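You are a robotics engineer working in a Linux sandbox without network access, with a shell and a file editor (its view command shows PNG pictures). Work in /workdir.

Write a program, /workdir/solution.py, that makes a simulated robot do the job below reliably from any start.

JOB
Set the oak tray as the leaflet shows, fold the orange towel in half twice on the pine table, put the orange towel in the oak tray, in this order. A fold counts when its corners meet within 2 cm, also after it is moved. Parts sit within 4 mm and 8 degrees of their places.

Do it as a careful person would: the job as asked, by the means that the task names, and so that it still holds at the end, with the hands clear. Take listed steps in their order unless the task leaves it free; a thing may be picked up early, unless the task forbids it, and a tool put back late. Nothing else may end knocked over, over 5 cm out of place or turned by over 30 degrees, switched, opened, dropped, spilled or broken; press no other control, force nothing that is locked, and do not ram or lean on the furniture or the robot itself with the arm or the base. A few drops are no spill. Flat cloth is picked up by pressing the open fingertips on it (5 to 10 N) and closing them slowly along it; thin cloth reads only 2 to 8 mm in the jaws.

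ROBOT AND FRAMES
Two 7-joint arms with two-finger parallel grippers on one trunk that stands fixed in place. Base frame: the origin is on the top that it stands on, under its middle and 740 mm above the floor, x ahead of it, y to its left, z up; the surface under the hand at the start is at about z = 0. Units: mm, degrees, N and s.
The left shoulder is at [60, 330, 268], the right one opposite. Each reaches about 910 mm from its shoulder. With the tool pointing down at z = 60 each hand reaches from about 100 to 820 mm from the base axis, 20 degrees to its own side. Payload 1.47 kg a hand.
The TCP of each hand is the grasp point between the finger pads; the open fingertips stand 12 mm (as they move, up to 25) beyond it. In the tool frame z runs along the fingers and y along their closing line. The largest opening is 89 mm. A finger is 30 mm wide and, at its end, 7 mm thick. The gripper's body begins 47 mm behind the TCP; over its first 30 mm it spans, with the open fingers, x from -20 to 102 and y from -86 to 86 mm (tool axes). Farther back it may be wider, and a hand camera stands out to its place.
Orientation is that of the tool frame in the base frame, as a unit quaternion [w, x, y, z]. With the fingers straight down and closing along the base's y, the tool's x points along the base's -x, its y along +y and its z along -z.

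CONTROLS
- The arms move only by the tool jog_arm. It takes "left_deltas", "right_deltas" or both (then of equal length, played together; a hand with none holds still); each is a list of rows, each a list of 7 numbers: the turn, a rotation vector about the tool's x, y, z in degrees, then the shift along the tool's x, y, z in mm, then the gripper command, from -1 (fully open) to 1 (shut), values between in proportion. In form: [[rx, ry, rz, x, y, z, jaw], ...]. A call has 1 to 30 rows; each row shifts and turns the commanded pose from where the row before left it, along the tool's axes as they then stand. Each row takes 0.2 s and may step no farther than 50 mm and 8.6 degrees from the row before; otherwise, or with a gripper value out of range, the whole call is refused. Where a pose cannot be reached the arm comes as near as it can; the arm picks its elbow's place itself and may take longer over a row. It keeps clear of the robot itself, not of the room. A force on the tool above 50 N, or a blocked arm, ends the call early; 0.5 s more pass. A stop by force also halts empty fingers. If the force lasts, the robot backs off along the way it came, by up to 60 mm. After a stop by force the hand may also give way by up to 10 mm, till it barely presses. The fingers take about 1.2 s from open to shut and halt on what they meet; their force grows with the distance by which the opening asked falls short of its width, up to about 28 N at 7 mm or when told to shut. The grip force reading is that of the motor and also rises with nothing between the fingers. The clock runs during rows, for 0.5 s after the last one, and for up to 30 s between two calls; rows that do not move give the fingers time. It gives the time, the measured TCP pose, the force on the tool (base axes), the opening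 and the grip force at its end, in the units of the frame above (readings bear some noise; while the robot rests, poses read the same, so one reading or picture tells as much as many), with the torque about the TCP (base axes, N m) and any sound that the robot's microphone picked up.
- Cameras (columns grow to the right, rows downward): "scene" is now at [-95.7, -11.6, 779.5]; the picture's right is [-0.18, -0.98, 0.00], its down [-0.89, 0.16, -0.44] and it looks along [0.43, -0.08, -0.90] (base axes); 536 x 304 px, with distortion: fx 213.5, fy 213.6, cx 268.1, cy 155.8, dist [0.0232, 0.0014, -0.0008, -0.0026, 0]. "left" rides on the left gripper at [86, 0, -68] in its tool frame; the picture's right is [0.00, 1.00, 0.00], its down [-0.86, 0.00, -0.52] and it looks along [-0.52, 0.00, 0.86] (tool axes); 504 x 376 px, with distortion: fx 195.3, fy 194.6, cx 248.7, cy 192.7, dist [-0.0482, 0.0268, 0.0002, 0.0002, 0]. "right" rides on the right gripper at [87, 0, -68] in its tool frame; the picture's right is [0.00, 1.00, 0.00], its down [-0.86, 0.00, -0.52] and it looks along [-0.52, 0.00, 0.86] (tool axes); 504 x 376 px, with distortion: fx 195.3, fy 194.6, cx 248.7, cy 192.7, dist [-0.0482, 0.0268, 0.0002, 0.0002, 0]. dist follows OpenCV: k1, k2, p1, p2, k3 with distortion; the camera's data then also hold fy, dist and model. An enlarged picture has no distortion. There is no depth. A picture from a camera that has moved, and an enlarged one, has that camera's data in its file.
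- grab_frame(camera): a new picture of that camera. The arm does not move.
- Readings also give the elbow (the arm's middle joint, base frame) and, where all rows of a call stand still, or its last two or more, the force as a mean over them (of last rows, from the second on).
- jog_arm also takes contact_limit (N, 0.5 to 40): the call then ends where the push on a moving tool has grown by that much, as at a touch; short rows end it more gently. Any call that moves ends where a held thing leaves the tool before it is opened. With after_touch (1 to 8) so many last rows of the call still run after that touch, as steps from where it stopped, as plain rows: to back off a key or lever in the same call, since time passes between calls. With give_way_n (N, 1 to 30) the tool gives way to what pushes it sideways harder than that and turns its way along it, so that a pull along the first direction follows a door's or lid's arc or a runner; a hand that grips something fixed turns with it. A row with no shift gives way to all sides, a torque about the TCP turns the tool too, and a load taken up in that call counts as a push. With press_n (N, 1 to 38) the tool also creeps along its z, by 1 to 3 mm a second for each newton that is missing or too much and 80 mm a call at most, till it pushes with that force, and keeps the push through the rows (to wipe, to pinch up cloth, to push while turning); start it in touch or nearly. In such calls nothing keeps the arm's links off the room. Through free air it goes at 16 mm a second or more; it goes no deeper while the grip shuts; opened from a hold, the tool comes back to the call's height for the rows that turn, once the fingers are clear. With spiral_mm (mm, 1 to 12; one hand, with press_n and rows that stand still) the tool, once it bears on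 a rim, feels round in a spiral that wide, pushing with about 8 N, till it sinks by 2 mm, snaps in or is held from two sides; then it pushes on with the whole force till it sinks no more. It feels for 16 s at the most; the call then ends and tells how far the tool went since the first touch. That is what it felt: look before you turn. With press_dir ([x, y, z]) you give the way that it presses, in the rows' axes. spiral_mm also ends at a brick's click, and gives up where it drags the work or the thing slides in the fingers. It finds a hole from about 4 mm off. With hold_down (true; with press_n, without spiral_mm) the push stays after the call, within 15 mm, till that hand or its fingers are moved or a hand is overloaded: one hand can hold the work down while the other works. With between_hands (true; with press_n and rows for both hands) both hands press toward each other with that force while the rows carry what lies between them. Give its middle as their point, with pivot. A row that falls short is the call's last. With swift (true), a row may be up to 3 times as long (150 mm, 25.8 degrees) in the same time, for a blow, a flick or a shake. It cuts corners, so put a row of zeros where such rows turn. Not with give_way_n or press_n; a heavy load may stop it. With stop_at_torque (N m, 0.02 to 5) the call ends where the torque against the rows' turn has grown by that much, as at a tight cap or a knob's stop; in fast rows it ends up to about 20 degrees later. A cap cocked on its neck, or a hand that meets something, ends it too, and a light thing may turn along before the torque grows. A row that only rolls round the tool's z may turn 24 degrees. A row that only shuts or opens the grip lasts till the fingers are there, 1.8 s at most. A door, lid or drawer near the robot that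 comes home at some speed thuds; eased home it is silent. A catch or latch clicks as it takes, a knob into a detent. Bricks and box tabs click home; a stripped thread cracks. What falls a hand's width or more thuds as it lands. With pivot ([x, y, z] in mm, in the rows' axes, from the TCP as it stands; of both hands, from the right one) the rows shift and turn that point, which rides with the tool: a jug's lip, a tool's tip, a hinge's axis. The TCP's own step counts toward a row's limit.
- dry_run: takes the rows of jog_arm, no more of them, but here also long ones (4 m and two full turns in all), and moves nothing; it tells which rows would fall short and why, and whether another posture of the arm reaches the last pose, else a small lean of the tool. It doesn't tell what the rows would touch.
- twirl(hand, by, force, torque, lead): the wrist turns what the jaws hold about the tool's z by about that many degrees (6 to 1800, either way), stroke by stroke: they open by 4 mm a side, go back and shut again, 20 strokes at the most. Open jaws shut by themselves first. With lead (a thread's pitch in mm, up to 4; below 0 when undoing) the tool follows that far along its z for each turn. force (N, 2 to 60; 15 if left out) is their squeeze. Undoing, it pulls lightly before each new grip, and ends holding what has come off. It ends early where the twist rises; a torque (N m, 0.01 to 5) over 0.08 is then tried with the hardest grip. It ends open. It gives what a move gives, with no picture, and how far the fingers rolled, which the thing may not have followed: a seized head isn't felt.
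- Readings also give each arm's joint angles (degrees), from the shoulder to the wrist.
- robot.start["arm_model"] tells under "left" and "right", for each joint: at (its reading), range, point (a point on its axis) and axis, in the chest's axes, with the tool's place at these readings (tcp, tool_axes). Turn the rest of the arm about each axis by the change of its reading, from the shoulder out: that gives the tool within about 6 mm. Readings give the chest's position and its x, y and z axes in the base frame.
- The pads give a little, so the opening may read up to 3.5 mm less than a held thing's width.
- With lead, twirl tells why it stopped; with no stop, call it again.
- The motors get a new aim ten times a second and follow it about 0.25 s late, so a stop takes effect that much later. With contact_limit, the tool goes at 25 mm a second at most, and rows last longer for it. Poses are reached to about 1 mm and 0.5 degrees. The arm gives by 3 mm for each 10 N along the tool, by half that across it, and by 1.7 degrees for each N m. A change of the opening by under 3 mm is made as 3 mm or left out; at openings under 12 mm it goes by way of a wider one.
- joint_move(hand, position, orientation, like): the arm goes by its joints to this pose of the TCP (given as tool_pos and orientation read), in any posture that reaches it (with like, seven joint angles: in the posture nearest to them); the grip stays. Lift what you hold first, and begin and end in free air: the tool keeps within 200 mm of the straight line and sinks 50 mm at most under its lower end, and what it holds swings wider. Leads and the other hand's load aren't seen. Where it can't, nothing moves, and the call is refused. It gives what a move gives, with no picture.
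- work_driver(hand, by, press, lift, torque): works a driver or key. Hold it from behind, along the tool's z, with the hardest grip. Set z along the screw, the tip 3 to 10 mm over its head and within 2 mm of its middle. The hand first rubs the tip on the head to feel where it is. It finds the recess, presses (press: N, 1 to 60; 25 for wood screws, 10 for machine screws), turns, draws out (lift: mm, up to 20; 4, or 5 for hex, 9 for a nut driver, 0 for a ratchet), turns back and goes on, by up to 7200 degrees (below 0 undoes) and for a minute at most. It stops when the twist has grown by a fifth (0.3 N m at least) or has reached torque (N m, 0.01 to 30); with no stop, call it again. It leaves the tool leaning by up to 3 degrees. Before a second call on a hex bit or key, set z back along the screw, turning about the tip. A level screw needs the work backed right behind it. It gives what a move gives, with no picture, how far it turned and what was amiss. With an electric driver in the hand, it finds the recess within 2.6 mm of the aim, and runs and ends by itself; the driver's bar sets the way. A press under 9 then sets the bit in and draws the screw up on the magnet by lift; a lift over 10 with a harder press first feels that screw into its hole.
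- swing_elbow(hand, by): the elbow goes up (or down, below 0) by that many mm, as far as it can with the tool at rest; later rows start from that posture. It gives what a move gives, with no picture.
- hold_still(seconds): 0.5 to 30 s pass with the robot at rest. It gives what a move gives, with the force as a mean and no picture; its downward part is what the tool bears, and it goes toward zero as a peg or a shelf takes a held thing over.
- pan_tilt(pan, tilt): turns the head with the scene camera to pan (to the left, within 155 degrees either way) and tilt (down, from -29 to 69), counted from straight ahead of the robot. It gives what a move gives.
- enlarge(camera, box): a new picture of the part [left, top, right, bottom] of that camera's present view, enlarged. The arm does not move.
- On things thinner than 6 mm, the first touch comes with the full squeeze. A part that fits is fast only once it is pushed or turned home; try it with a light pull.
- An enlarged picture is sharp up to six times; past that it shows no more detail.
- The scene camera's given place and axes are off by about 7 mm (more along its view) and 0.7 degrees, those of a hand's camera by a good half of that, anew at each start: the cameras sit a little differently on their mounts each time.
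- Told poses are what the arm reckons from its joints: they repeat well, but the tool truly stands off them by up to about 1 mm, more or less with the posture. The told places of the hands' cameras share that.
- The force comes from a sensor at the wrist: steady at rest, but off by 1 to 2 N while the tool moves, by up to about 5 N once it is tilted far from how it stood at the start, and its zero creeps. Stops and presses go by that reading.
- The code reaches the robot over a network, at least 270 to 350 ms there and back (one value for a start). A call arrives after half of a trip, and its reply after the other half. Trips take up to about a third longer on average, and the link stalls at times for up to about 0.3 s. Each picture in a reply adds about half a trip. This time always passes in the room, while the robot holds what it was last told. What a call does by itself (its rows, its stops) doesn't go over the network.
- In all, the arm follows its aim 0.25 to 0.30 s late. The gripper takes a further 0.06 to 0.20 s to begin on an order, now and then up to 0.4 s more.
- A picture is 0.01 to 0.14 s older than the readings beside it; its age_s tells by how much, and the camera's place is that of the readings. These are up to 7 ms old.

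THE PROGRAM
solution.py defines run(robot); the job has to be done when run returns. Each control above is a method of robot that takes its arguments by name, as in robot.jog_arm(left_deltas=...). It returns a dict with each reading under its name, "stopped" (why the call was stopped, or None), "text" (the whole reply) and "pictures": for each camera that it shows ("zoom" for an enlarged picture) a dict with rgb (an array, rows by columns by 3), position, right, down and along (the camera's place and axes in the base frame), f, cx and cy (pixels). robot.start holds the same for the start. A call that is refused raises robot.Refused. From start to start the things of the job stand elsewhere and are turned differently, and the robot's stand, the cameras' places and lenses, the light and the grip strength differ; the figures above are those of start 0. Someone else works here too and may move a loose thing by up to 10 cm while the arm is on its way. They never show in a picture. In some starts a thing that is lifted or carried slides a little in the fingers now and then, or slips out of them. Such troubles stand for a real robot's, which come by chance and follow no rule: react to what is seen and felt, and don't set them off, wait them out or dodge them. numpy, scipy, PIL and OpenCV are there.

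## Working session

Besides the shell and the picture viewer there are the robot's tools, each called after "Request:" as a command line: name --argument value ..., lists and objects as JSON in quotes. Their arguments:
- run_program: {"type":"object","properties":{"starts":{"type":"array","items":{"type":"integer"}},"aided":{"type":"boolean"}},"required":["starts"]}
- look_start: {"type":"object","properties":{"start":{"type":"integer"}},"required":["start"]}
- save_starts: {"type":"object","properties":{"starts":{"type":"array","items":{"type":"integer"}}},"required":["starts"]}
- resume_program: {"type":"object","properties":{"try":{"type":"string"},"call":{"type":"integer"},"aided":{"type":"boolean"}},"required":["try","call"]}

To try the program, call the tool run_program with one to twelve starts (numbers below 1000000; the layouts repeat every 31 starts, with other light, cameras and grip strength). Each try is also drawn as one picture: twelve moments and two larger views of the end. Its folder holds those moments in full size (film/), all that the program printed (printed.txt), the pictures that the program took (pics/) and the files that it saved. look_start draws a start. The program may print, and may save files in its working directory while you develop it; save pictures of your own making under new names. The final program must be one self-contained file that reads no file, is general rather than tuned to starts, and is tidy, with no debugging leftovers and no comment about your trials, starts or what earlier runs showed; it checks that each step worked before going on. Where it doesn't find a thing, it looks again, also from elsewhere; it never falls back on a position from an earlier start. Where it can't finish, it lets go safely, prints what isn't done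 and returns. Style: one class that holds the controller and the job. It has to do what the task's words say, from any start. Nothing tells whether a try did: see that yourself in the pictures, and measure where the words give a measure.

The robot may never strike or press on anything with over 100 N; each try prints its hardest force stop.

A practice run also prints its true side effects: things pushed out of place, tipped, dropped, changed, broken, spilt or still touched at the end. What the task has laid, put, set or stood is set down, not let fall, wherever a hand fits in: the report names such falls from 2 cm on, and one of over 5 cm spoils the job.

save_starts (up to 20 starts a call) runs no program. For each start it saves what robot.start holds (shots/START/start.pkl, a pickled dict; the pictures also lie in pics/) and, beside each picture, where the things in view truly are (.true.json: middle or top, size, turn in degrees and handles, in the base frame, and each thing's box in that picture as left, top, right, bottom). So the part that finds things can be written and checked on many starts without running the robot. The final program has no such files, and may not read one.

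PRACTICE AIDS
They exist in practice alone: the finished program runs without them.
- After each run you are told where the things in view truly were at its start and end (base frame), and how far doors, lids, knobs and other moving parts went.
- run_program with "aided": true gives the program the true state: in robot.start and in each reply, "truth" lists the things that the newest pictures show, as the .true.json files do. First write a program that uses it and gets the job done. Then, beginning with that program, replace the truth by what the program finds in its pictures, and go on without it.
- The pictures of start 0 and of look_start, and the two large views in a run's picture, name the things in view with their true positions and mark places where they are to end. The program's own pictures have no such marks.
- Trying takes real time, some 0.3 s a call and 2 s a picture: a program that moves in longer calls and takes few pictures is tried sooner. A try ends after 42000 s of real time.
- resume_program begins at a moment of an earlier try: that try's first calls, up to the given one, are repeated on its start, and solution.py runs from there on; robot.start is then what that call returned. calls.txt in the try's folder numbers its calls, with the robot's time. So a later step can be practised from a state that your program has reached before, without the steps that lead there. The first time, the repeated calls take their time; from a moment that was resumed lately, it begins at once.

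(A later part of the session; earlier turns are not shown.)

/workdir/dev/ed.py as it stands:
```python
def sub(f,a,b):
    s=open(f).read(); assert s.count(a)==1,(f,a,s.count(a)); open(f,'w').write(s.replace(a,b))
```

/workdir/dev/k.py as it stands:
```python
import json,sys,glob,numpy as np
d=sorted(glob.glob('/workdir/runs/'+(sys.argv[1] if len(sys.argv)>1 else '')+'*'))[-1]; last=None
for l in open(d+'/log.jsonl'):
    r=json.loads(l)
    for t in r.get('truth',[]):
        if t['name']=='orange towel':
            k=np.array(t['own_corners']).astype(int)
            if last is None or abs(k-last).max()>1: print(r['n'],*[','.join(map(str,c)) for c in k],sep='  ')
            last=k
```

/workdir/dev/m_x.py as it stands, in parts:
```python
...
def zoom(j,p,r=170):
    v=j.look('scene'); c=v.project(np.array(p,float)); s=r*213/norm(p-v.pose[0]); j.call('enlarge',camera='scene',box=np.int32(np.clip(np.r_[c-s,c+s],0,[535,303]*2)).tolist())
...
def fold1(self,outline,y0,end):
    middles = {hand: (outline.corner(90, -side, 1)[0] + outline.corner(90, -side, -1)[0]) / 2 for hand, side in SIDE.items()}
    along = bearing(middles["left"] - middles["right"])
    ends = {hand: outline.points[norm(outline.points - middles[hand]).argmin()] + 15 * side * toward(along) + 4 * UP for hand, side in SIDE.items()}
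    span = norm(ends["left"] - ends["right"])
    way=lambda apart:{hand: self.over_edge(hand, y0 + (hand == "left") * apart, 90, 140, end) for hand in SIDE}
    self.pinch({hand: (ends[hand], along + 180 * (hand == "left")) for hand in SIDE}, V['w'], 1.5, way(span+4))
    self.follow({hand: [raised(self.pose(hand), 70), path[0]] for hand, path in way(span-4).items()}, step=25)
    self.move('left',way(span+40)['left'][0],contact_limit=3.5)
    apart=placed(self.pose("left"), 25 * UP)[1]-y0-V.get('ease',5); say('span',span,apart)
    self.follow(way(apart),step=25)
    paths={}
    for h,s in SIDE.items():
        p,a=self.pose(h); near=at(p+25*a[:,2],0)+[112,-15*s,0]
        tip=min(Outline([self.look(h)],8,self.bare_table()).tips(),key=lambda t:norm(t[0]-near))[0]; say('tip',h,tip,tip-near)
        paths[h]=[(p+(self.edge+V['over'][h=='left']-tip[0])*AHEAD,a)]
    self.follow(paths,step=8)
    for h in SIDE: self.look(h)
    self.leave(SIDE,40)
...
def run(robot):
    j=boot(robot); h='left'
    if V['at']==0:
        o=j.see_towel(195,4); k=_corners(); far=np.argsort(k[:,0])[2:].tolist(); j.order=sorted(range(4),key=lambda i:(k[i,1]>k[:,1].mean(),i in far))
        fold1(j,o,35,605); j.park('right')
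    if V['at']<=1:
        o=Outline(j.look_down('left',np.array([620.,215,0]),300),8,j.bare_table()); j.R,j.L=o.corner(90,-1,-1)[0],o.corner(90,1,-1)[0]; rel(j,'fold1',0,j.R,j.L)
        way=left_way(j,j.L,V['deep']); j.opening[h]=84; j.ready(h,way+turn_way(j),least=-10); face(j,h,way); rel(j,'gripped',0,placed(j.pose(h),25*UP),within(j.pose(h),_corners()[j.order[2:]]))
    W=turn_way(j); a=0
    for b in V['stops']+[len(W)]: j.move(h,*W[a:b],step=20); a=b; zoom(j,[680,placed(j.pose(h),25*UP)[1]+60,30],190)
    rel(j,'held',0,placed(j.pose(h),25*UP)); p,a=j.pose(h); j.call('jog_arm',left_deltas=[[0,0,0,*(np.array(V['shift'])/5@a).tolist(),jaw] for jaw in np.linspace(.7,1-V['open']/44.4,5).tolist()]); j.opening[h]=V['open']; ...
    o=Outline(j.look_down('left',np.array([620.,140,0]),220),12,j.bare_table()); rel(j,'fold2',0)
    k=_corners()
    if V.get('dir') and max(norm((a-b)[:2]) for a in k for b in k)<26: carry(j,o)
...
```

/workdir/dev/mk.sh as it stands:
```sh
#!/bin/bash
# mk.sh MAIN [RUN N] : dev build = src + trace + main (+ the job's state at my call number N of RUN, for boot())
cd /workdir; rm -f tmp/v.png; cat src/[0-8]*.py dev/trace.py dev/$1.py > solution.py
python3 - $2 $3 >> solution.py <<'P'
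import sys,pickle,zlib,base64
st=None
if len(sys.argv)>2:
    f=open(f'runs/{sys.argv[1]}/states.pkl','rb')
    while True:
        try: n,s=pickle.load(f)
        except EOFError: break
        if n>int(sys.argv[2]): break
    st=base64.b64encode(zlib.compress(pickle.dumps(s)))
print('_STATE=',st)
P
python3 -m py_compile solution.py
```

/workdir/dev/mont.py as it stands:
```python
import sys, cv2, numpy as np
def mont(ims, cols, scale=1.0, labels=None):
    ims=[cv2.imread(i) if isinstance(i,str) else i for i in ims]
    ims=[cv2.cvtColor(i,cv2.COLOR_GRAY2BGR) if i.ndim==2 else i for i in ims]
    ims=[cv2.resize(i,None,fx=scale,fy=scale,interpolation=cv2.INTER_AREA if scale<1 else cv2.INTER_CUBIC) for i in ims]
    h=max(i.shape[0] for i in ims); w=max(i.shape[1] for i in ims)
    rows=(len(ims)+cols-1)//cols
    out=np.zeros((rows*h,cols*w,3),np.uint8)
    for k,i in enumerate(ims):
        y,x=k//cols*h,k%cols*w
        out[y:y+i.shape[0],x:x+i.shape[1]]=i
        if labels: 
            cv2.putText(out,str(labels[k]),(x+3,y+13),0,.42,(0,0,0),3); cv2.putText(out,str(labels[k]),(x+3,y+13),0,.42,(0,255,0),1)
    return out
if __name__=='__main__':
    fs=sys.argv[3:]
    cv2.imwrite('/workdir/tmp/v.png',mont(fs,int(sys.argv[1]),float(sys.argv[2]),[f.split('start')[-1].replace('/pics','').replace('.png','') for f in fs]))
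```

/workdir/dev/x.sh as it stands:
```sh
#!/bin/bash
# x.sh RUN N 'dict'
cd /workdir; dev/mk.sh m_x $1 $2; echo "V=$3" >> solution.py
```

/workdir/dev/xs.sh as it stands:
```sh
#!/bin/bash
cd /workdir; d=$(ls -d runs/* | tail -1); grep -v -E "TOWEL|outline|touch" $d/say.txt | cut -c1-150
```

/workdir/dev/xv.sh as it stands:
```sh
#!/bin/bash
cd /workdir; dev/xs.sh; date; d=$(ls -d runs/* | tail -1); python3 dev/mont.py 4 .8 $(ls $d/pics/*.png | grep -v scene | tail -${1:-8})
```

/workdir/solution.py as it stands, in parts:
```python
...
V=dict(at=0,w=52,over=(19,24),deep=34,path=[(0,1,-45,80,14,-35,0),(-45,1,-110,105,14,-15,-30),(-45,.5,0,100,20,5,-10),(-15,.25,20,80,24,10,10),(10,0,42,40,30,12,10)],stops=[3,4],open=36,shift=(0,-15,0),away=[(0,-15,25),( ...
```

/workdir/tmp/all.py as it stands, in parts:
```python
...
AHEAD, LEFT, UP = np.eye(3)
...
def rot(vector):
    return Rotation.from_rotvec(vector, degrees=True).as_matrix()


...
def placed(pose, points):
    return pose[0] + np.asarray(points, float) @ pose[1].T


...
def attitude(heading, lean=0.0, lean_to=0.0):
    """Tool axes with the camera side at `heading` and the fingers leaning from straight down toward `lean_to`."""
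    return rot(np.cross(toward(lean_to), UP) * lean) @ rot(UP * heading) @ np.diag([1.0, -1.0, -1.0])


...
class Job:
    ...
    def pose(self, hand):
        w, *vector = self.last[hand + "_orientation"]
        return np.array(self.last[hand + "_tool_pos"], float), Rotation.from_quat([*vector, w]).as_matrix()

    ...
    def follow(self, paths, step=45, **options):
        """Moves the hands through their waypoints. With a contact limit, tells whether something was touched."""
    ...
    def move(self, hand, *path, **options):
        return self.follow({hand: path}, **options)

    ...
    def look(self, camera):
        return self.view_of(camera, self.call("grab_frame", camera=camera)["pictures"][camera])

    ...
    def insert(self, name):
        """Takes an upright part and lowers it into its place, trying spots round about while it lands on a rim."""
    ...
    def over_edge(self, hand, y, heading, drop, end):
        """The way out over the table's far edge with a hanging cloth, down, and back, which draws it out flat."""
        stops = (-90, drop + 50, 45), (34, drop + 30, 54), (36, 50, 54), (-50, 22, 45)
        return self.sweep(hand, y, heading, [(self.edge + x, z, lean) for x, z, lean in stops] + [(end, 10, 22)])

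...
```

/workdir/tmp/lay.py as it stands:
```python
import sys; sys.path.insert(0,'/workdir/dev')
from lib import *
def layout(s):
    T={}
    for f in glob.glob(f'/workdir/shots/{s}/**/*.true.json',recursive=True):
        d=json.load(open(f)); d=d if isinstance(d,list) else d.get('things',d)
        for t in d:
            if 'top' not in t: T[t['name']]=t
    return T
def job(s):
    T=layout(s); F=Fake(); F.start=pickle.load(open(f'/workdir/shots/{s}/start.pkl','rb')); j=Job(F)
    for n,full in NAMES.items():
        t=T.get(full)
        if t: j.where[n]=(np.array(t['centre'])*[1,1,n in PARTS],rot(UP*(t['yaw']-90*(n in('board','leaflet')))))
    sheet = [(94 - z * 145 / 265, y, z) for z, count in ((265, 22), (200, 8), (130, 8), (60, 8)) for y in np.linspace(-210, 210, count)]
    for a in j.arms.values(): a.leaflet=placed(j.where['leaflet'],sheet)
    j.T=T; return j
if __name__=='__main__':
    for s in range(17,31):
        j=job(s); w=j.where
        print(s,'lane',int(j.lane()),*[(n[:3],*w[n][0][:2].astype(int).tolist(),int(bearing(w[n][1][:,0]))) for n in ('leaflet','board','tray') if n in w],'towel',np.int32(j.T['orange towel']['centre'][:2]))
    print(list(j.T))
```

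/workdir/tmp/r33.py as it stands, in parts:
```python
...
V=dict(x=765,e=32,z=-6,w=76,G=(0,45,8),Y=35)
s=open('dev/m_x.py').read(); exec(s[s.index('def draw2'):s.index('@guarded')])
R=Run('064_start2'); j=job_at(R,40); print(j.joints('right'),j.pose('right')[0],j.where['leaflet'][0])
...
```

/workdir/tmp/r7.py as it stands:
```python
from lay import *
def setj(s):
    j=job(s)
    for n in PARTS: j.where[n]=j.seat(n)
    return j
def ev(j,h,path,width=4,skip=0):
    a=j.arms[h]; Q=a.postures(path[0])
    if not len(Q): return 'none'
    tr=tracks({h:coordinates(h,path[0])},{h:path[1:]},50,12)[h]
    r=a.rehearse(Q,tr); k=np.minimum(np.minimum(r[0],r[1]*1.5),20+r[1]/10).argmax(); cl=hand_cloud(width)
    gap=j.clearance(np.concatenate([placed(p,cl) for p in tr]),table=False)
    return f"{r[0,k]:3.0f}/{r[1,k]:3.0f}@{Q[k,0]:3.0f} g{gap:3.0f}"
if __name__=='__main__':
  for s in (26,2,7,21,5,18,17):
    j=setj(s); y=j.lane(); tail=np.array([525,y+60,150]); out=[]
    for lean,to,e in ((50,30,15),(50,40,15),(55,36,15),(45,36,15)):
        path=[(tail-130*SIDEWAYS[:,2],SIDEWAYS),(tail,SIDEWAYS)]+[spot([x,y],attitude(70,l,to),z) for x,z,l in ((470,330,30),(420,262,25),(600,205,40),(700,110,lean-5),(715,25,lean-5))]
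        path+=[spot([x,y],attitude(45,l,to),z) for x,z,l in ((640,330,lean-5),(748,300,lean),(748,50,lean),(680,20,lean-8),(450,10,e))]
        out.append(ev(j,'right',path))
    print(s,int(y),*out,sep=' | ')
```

View /workdir/tmp/v.png

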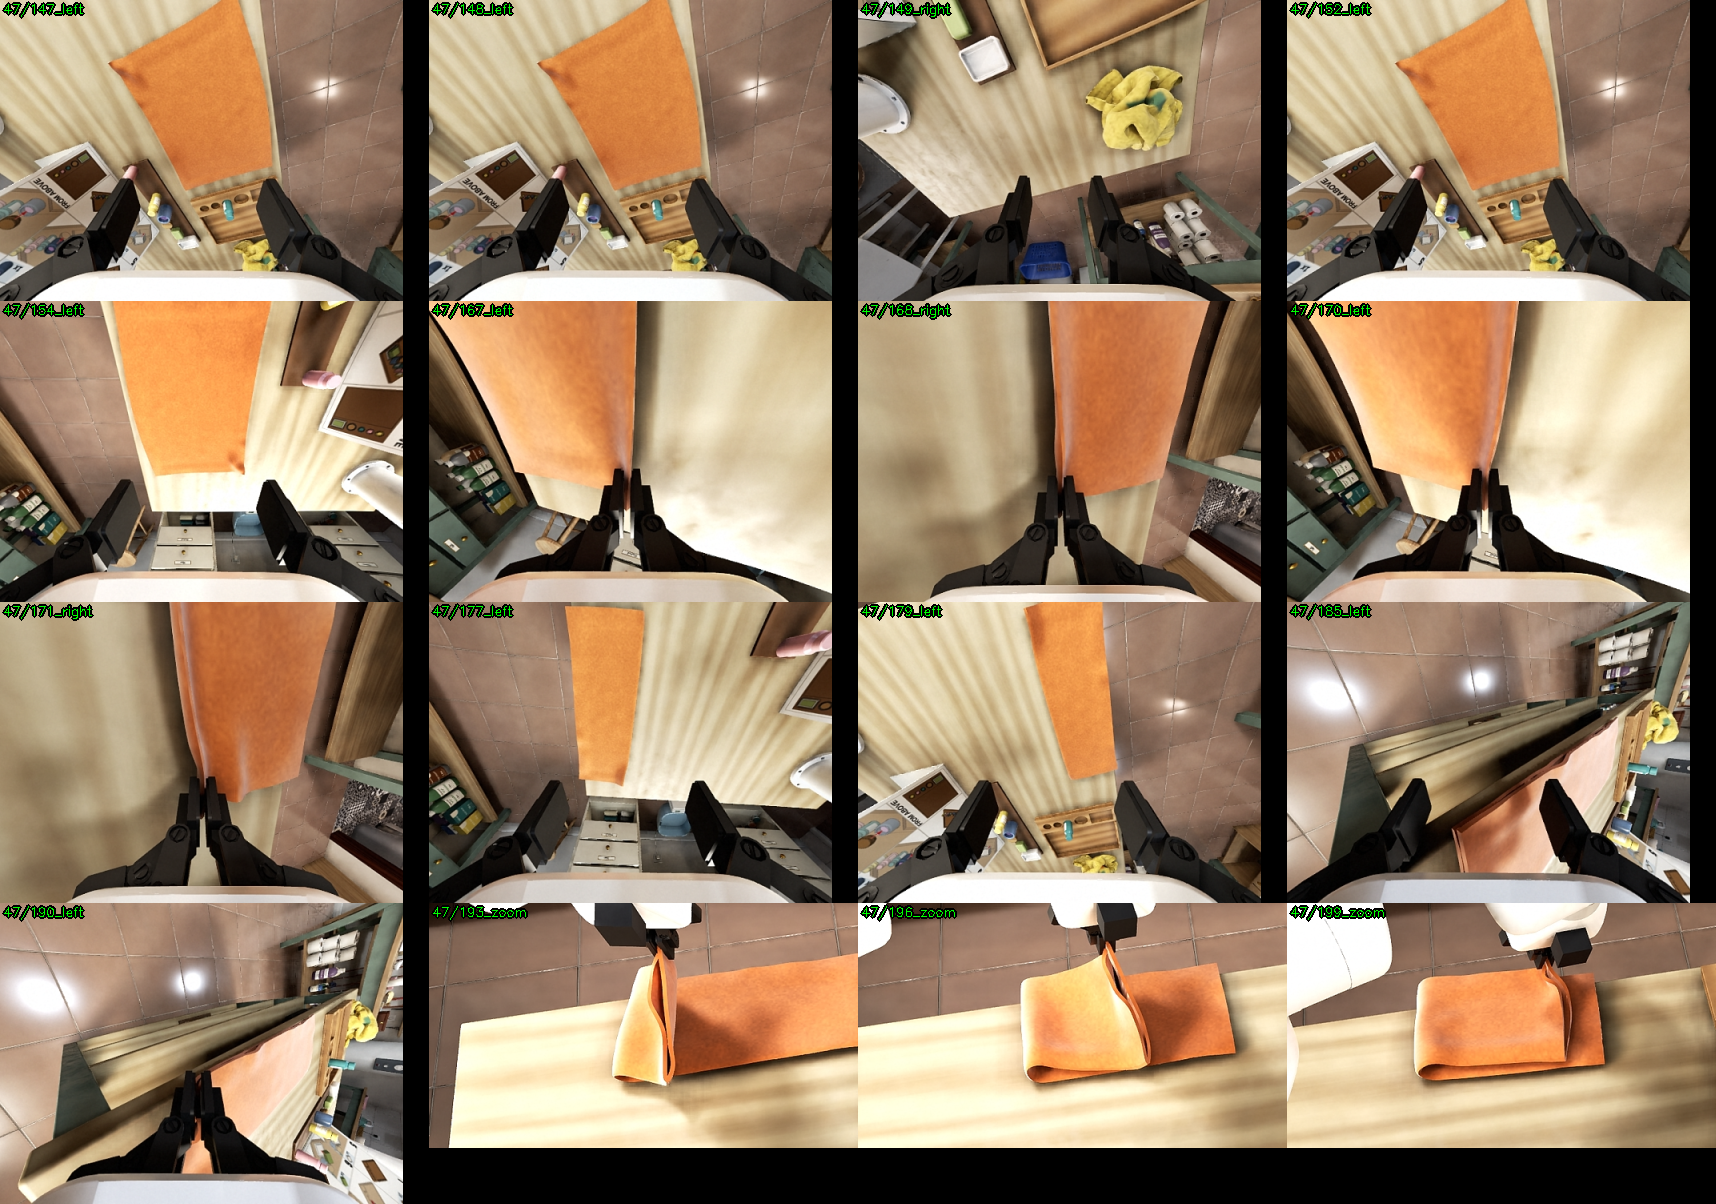

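```bash
cd /workdir; python3 - <<'E'
import sys; sys.path.insert(0,'dev')
from ed import sub
f='dev/m_x.py'
sub(f,"""paths[h]=[(p+(self.edge+V['over'][h=='left']-tip[0])*AHEAD,a)]
    self.follow(paths,step=8)""","""paths[h]=self.over_edge(h,y0+(h=='left')*apart,90,120,end+self.edge+V['over'][h=='left']-tip[0])
    self.follow(paths,step=25)""")
sub(f,"for b in V['stops']+[len(W)]: j.move(h,*W[a:b],step=20); a=b; zoom(j,[680,placed(j.pose(h),25*UP)[1]+60,30],190)","for b in range(3,len(W)+1): j.move(h,*W[a:b],step=20); a=b; zoom(j,[680,placed(j.pose(h),25*UP)[1]+60,30],190) if b in V['stops'] else j.look(h)")
E
dev/x.sh 073_start47 118 "dict(at=0,w=50,over=(25,28),deep=34,path=[(0,1,-45,80,14,-35,0),(-45,1,-110,105,14,-15,-30),(-40,.5,0,105,20,5,-10),(-15,.25,20,100,24,10,10),(0,0,85,110,26,10,10),(8,0,62,105,28,10,10),(12,0,48,75,30,10,10),(14,0,34,40,32,6,10)],stops=[4,6,8],open=36,shift=(0,-12,0),away=[(-5,-12,30),(-30,-10,120)],dir=-65,hang=42,deep2=38)"
```

```text
(no output)
```

Request:
resume_program --try "073_start47" --call 118 --aided true

```text
start 47: the program ran to its end; ended at 409 s after 83 calls; force stops 0; side effects: none; picture: runs/077_start47/film.png
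truly, at the start (base frame, mm): oak tray middle [582.0, -255.0, 12.0], turned 91.0 degrees; teal miniature middle [423.0, 7.0, 36.0], turned -96.0 degrees; pink miniature middle [333.0, 54.0, 44.0], turned -152.0 degrees; yellow miniature middle [345.0, -65.0, 44.0], turned 90.0 degrees; stoneware crock middle [345.0, -130.0, 31.0], turned 90.0 degrees; wide cork middle [320.0, -196.0, 19.0], turned 46.0 degrees; china dish middle [345.0, -337.0, 20.0], turned 90.0 degrees; olive soap tablet middle [329.0, -265.0, 19.0], turned 177.0 degrees; orange towel middle [552.0, 164.0, 21.0], its own corners [[523.0, 225.0, 3.0], [465.0, 90.0, 15.0], [652.0, 141.0, 3.0], [525.0, 237.0, 65.0]], 30% lying open; pine table top [340.0, -110.0, 0.0], turned -90.0 degrees; oak tray top [583.0, -293.0, 6.0], turned 91.0 degrees; toiletries board middle [345.0, -150.0, 4.0], turned 90.0 degrees; oak tray leaflet middle [165.0, -34.0, 133.0], turned 89.0 degrees
truly, at the end (base frame, mm): oak tray middle [582.0, -255.0, 12.0], turned 91.0 degrees; teal miniature middle [552.0, -165.0, 42.0], turned -95.0 degrees; pink miniature middle [333.0, 54.0, 44.0], turned -152.0 degrees; yellow miniature middle [345.0, -65.0, 44.0], turned 90.0 degrees; stoneware crock middle [345.0, -130.0, 31.0], turned 90.0 degrees; wide cork middle [320.0, -196.0, 19.0], turned 46.0 degrees; china dish middle [345.0, -337.0, 20.0], turned 90.0 degrees; olive soap tablet middle [329.0, -265.0, 19.0], turned 177.0 degrees; orange towel middle [575.0, -299.0, 18.0], its own corners [[477.0, -351.0, 13.0], [481.0, -377.0, 9.0], [493.0, -375.0, 25.0], [487.0, -352.0, 9.0]], 28% lying open; pine table top [340.0, -110.0, 0.0], turned -90.0 degrees; oak tray top [583.0, -293.0, 6.0], turned 91.0 degrees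; yellow t-shirt middle [606.0, -542.0, 31.0], its own corners (two of the hem, then the upper outer ends) [[574.0, -553.0, 9.0], [600.0, -560.0, 1.0], [664.0, -628.0, 1.0], [579.0, -442.0, 2.0]], the middle of its top edge [649.0, -525.0, 2.0], 22% lying open; toiletries board middle [345.0, -150.0, 4.0], turned 90.0 degrees
```

```bash
cd /workdir; dev/xv.sh 12; python3 dev/k.py
```

```text
#14 grip [l,4.3,27.7] [r,4.3,27.9]
#17 span 347 367
#19 tip left [735,422,.00] [17.4,3.2,.00]
#20 tip right [730,20.4,.00] [12.6,2.0,.00]
#30 3min RESULT fold1 398 [[755,23,-7],[759,20,-3],[755,418,-8],[761,418,5]] [746,22.3,.00] [757,417,.00]
#30 TIGHT left 2.5 ([686,463,156] y-0 t136)
#38 grip [l,4.8,28.1]
#39 3min RESULT gripped 378 [[755,23,-7],[759,20,-3],[749,393,34],[753,398,43]] [752,381,22.7] [[-.08,-.87,8.6],[6.0,.57,-.52]]
#54 4min RESULT held 36 [[756,23,-5],[759,20,-1],[744,53,54],[748,51,62]] [754,57,40]
#56 5min RESULT open 35 [[755,23,-6],[759,20,-2],[745,37,42],[776,20,16]]
#62 5min RESULT fold2 20 [[754,23,-8],[758,19,-4],[771,35,4],[773,21,-14]]
#63 TIGHT right 2.1 ([685,-24.6,156] y-0 t136)
#70 grip [r,9.1,28.1]
#71 5min RESULT gripped 27 [[746,48,31],[751,41,41],[773,50,46],[761,49,34]] [[-4.2,9.9],[3.3,-.88],[25.8,6.1],[11.0,11.5]]
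#74 TIGHT right 3.6 ([720,-229,330] y-64 t138)
#83 7min RESULT end 28 [[487,-352,9],[477,-351,13],[493,-375,25],[481,-377,9]] [[-68,-90],[63,-86],[77,96],[-80,103]]
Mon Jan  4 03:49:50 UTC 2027
3  713,-78,3  699,320,3  437,304,20  441,-78,5
11  694,-78,3  684,318,3  454,313,10  462,-83,4
13  694,-78,3  685,317,3  453,313,8  462,-83,4
14  695,-79,3  685,318,3  453,314,8  460,-82,5
15  692,-79,3  683,318,3  452,313,9  460,-82,5
16  684,11,89  669,397,73  650,399,71  671,19,84
17  659,22,84  662,417,71  643,416,69  651,32,79
18  726,20,8  729,416,11  724,417,3  722,23,3
21  759,20,-2  761,418,5  756,418,-8  755,23,-6
36  759,20,-3  758,408,35  755,406,24  755,23,-7
37  759,20,-3  757,406,35  751,406,24  755,23,-7
38  759,20,-3  753,398,43  749,393,34  755,23,-7
40  759,20,-3  696,217,130  693,220,123  755,23,-7
42  759,20,-3  723,135,123  719,137,116  755,23,-7
45  759,20,-3  737,102,133  733,104,126  755,23,-7
47  759,20,-3  743,78,128  738,80,121  755,23,-7
50  759,20,-3  747,64,99  743,66,91  755,23,-7
52  759,20,-1  748,52,63  744,54,54  756,23,-5
55  759,20,-2  776,20,16  745,37,42  755,23,-6
57  758,19,-4  773,21,-14  771,35,4  754,23,-8
66  758,20,-4  773,25,-13  772,35,5  754,23,-8
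68  758,32,30  770,40,23  775,44,42  752,39,20
69  753,31,33  763,40,23  773,43,43  748,38,22
70  751,41,41  761,50,34  773,50,46  746,48,31
72  607,132,334  620,138,329  624,146,342  609,132,320
75  717,-229,335  725,-245,329  734,-250,342  718,-232,321
77  494,-350,46  504,-359,34  506,-377,41  501,-343,37
78  487,-348,43  496,-360,29  500,-374,48  494,-343,33
79  477,-351,13  481,-377,9  493,-375,25  487,-352,9
```

View /workdir/tmp/v.png

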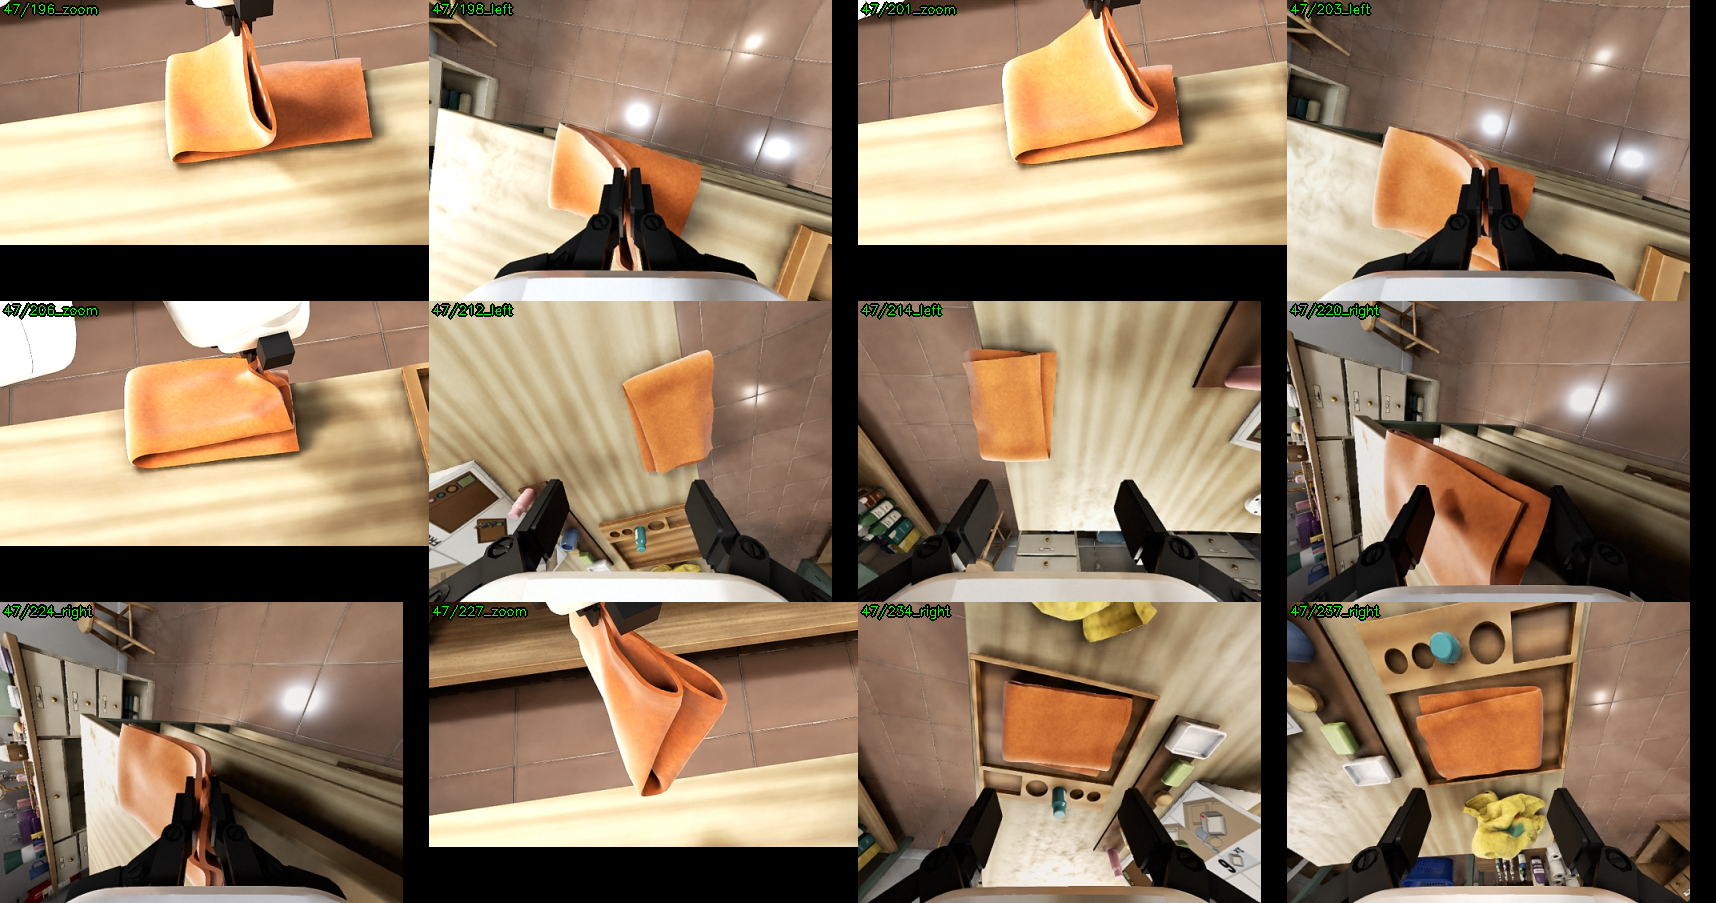

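```bash
cd /workdir; cat > tmp/r44.py <<'E'
from r7 import *
T=lambda p,r,l,h=0:(lambda a:(np.array(p,float)-25*a[:,2],a))(rot(UP*h)@rot(LEFT*-r)@attitude(0,l,90))
for s in (16,25,30,17):
  j=setj(s); out=[]
  for r0,R in ((14,24),(14,28),(18,28),(20,30)):
    P=[(0,1,-45,80,r0,-35,0),(-45,1,-110,105,r0,-15,-30),(-40,.5,0,105,20,5,-10),(-22,.25,20,100,22,10,10),(-12,0,82,110,24,10,10),(-8,0,58,103,R,10,10),(-6,0,43,75,R,10,10),(-4,0,28,40,R,6,10),(-9,0,6,70,R,6,10)]
    W=[T([760,417,63],r0,-42),T([760,375,-6],r0,-42),T([752,383,23],r0,-42)]+[T([740+x,20+395*f+y,z],r,l,h) for x,f,y,z,r,l,h in P]
    out.append(ev(j,'left',W,30))
  print(s,*out,sep=' | ')
E
cd tmp; python3 r44.py; cd ..; dev/x.sh 073_start47 118 "dict(at=0,w=50,over=(26,28),deep=34,path=[(0,1,-45,80,14,-35,0),(-45,1,-110,105,14,-15,-30),(-40,.5,0,105,20,5,-10),(-22,.25,20,100,22,10,10),(-12,0,82,110,24,10,10),(-8,0,58,103,27,10,10),(-6,0,43,75,28,10,10),(-4,0,28,40,28,6,10)],stops=[4,6,8],open=36,shift=(0,-12,0),away=[(-5,-10,30),(-30,-5,120)],dir=-65,hang=42,deep2=38)"
```

```text
16 |  37/ -1@132 g 81 |  37/  1@132 g 81 |  29/  1@127 g 81 |  24/  2@125 g 80
25 |  23/ -1@132 g 51 |  24/  1@132 g 51 |  24/  1@127 g 51 |  24/  2@125 g 51
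30 |  10/ -1@132 g 58 |  12/  1@132 g 58 |  12/  1@127 g 58 |  13/  2@125 g 58
17 |  31/ -1@132 g 22 |  33/  1@132 g 22 |  29/  1@127 g 22 |  25/  2@125 g 22
```

Request:
resume_program --try "073_start47" --call 118 --aided true

```text
start 47: the program ran to its end; ended at 411 s after 83 calls; force stops 0; side effects: none; picture: runs/078_start47/film.png
truly, at the start (base frame, mm): oak tray middle [582.0, -255.0, 12.0], turned 91.0 degrees; teal miniature middle [423.0, 7.0, 36.0], turned -96.0 degrees; pink miniature middle [333.0, 54.0, 44.0], turned -152.0 degrees; yellow miniature middle [345.0, -65.0, 44.0], turned 90.0 degrees; stoneware crock middle [345.0, -130.0, 31.0], turned 90.0 degrees; wide cork middle [320.0, -196.0, 19.0], turned 46.0 degrees; china dish middle [345.0, -337.0, 20.0], turned 90.0 degrees; olive soap tablet middle [329.0, -265.0, 19.0], turned 177.0 degrees; orange towel middle [552.0, 164.0, 21.0], its own corners [[523.0, 225.0, 3.0], [465.0, 90.0, 15.0], [652.0, 141.0, 3.0], [525.0, 237.0, 65.0]], 30% lying open; pine table top [340.0, -110.0, 0.0], turned -90.0 degrees; oak tray top [583.0, -293.0, 6.0], turned 91.0 degrees; toiletries board middle [345.0, -150.0, 4.0], turned 90.0 degrees; oak tray leaflet middle [165.0, -34.0, 133.0], turned 89.0 degrees
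truly, at the end (base frame, mm): oak tray middle [582.0, -255.0, 12.0], turned 91.0 degrees; teal miniature middle [552.0, -165.0, 42.0], turned -95.0 degrees; pink miniature middle [333.0, 54.0, 44.0], turned -152.0 degrees; yellow miniature middle [345.0, -65.0, 44.0], turned 90.0 degrees; stoneware crock middle [345.0, -130.0, 31.0], turned 90.0 degrees; wide cork middle [320.0, -196.0, 19.0], turned 46.0 degrees; china dish middle [345.0, -337.0, 20.0], turned 90.0 degrees; olive soap tablet middle [329.0, -265.0, 19.0], turned 177.0 degrees; orange towel middle [583.0, -296.0, 17.0], its own corners [[482.0, -349.0, 14.0], [475.0, -349.0, 19.0], [491.0, -346.0, 28.0], [486.0, -349.0, 9.0]], 27% lying open; pine table top [340.0, -110.0, 0.0], turned -90.0 degrees; oak tray top [583.0, -293.0, 6.0], turned 91.0 degrees; yellow t-shirt middle [606.0, -542.0, 31.0], its own corners (two of the hem, then the upper outer ends) [[574.0, -553.0, 9.0], [600.0, -560.0, 1.0], [664.0, -628.0, 1.0], [579.0, -442.0, 2.0]], the middle of its top edge [649.0, -525.0, 2.0], 22% lying open; toiletries board middle [345.0, -150.0, 4.0], turned 90.0 degrees
```

```bash
cd /workdir; dev/xv.sh 8
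```

```text
#14 grip [l,4.3,27.9] [r,4.8,16.9]
#17 span 349 366
#19 tip left [735,422,.00] [16.7,5.6,.00]
#20 tip right [729,18.2,.00] [11.8,-.87,.00]
#30 3min RESULT fold1 398 [[756,22,-8],[759,19,-4],[757,417,-8],[763,417,4]] [745,20.8,.00] [758,415,.00]
#30 TIGHT left 3.2 ([686,462,156] y-0 t136)
#38 grip [l,4.8,28.1]
#39 3min RESULT gripped 379 [[756,22,-8],[759,19,-4],[750,394,34],[756,398,43]] [753,382,22.5] [[.32,-1.3,8.2],[8.3,.57,.11]]
#54 4min RESULT held 41 [[755,20,-5],[757,17,0],[727,46,57],[733,44,64]] [735,48,40]
#56 5min RESULT open 18 [[755,20,-5],[758,16,0],[748,31,40],[752,23,46]]
#62 5min RESULT fold2 15 [[755,20,-5],[758,16,0],[752,23,22],[757,8,10]]
#63 TIGHT right 4.5 ([685,-37,156] y-0 t136)
#70 grip [r,9.1,28.1]
#71 5min RESULT gripped 13 [[749,37,29],[753,32,38],[748,34,43],[748,24,49]] [[-1.9,12.6],[4.2,3.5],[.53,.28],[2.0,-10.7]]
#74 TIGHT right 3.6 ([720,-229,330] y-64 t138)
#83 7min RESULT end 16 [[486,-349,9],[482,-349,14],[491,-346,28],[475,-349,19]] [[51,-107],[79,83],[-52,109],[-80,-89]]
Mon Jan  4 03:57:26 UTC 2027
```

```bash
cd /workdir; cp dev/m_x.py tmp/m_x_078.py; ls -d runs/073*; for s in 53; do grep -E "caught|SETBACK|FLAT|outline" runs/073_start$s/say.txt | cut -c1-135 | head -44; done
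```

```text
runs/073_start31
runs/073_start32
runs/073_start34
runs/073_start36
runs/073_start39
runs/073_start44
runs/073_start47
runs/073_start48
runs/073_start51
runs/073_start53
runs/073_start58
runs/073_start60
#24 outline 323 [253,180] .68 [641,220] 133 tips [[60,1,[-1.6,-6.5]],[98,2,[39,74]],[102,1,[-28.1,-44]],[102,3,[42,38]]]
#55 SETBACK the left arm would run out of room
#56 SETBACK the left arm would run out of room
#103 outline 310 [254,171] .89 [638,218] 132 tips [[54,1,[-1.9,-6.3]],[95,0,[40,38]],[105,2,[56,-23.8]],[111,1,[-25.8,-46]]]
#128 TOWEL caught 391 [[562,79,172],[548,105,513],[538,88,308],[589,72,84]] .15 top 535 d [342,205,230,92,138,432]
#151 outline 319 [305,176] .92 [592,192] 61 tips [[69,1,[-2.0,-4.2]],[104,3,[.52,.15]],[112,2,[-2.0,-1.5]]]
#176 TOWEL caught 315 [[548,29,201],[507,93,269],[545,108,519],[498,85,319]] .13 top 538 d [101,253,206,139,327,51]
#196 outline 394 [310,190] .92 [604,158] 27.3 tips [[65,2,[-2.5,-4.0]],[73,0,[3.3,4.1]],[97,1,[-1.4,-.35]],[102,0,[33,-67]]]
#216 TOWEL caught 376 [[531,78,379],[529,26,141],[584,36,154],[512,69,487]] .12 top 526 d [243,57,342,110,234,349]
#236 outline 373 [300,169] .87 [589,198] 65 tips [[95,3,[64,-17.9]],[109,0,[-1.1,.14]],[118,2,[63,-6.3]]]
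#256 TOWEL caught 349 [[633,69,219],[488,49,541],[528,67,415],[536,64,169]] .10 top 546 d [353,133,246,109,222,375]
#276 outline 261 [252,167] .83 [569,178] 82 tips [[78,1,[49,-35]],[93,3,[23.0,-19.6]],[99,0,[-4.0,3.2]],[99,2,[-1.1,-.51]]]
#308 TOWEL caught 355 [[467,75,226],[544,43,162],[588,79,286],[578,128,422]] .12 top 524 d [105,136,144,231,135,275]
#328 outline 627 [279,278] .90 [612,208] 117 tips [[94,3,[-2.2,.71]],[97,2,[77,66]],[104,0,[-1.2,-.30]],[112,2,[114,-13.8]]]
#348 TOWEL caught 396 [[581,51,192],[620,77,489],[594,100,549],[481,108,205]] .11 top 606 d [300,69,362,115,360,317]
#368 outline 456 [340,178] .84 [596,214] 57 tips [[105,2,[-2.4,.02]],[109,3,[54,-44]],[123,3,[125,-37]],[127,1,[117,23.9]]]
#393 TOWEL caught 392 [[526,146,557],[537,56,209],[552,114,179],[593,91,464]] .11 top 605 d [359,67,288,127,380,263]
#413 outline 405 [272,180] .97 [599,206] 57 tips [[88,1,[16.3,16.1]],[97,2,[-6.7,-3.9]],[100,3,[-3.1,.70]],[111,0,[102,-42]]]
#443 TOWEL caught 357 [[516,62,180],[534,89,528],[557,102,489],[562,117,152]] .08 top 551 d [349,47,337,76,314,378]
#463 outline 276 [300,122] .85 [614,190] 58 tips [[99,2,[-2.2,-.61]],[107,1,[45,-16.5]],[114,3,[11.1,-10.0]]]
#484 TOWEL caught 354 [[527,70,502],[584,103,221],[558,40,160],[543,84,510]] .09 top 562 d [288,91,353,22,344,292]
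#504 outline 307 [284,149] .91 [581,180] 44 tips [[102,1,[34,-37]],[104,3,[60,-44]],[107,1,[71,-88]],[117,2,[13.8,9.9]]]
#529 TOWEL caught 411 [[589,119,174],[532,104,479],[545,147,354],[548,32,103]] .14 top 530 d [310,132,276,119,187,383]
#541 outline 589 [398,235] .84 [630,269] 86 tips [[43,3,[-19.6,49]],[71,3,[-73,-41]],[90,2,[-1.4,.14]],[100,1,[48,-44]]]
#559 outline 1027 [396,284] .95 [568,207] 85 tips [[90,2,[-2.6,-1.3]],[92,3,[-1.2,-2.4]],[98,1,[-2.4,2.4]],[102,0,[-1.2,-3.1]]]
#559 58min FLAT
#574 outline 519 [393,159] .85 [535,222] 87 tips [[98,1,[-2.4,.11]],[98,3,[86,-98]],[99,2,[84,92]],[109,0,[-5.2,-6.3]]]
#590 outline 269 [203,139] .95 [612,107] 175 tips [[98,2,[90,94]],[105,1,[111,-145]],[110,2,[-2.4,2.1]],[116,1,[209,63]]]
#595 outline 296 [205,157] .72 [634,115] 179 tips [[104,2,[115,91]],[107,3,[-.01,-2.1]],[122,1,[173,-87]],[123,1,[223,35]]]
#597 outline 294 [198,158] .79 [657,118] .92 tips [[94,2,[117,93]],[112,2,[-2.7,-.34]],[118,1,[224,38]],[129,1,[166,-88]]]
#599 outline 296 [198,157] .79 [665,118] 1.5 tips [[93,2,[105,102]],[108,3,[.09,-1.5]],[113,0,[223,52]],[130,1,[167,-83]]]
#601 outline 297 [198,156] .77 [669,117] 2.7 tips [[97,2,[99,105]],[109,3,[.53,-3.6]],[110,0,[225,50]],[130,1,[166,-85]]]
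#620 outline 259 [196,141] .90 [559,-130] 10.0 tips [[94,1,[120,-138]],[101,2,[69,103]],[109,0,[221,44]],[112,1,[-1.9,.64]]]
```

```bash
cd /workdir; cat dev/mont.py; python3 dev/mont.py 6 .55 $(ls runs/073_start53/c*.jpg | head -24)
```

```text
import sys, cv2, numpy as np
def mont(ims, cols, scale=1.0, labels=None):
    ims=[cv2.imread(i) if isinstance(i,str) else i for i in ims]
    ims=[cv2.cvtColor(i,cv2.COLOR_GRAY2BGR) if i.ndim==2 else i for i in ims]
    ims=[cv2.resize(i,None,fx=scale,fy=scale,interpolation=cv2.INTER_AREA if scale<1 else cv2.INTER_CUBIC) for i in ims]
    h=max(i.shape[0] for i in ims); w=max(i.shape[1] for i in ims)
    rows=(len(ims)+cols-1)//cols
    out=np.zeros((rows*h,cols*w,3),np.uint8)
    for k,i in enumerate(ims):
        y,x=k//cols*h,k%cols*w
        out[y:y+i.shape[0],x:x+i.shape[1]]=i
        if labels: 
            cv2.putText(out,str(labels[k]),(x+3,y+13),0,.42,(0,0,0),3); cv2.putText(out,str(labels[k]),(x+3,y+13),0,.42,(0,255,0),1)
    return out
if __name__=='__main__':
    fs=sys.argv[3:]
    cv2.imwrite('/workdir/tmp/v.png',mont(fs,int(sys.argv[1]),float(sys.argv[2]),[f.split('start')[-1].replace('/pics','').replace('.png','') for f in fs]))
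```

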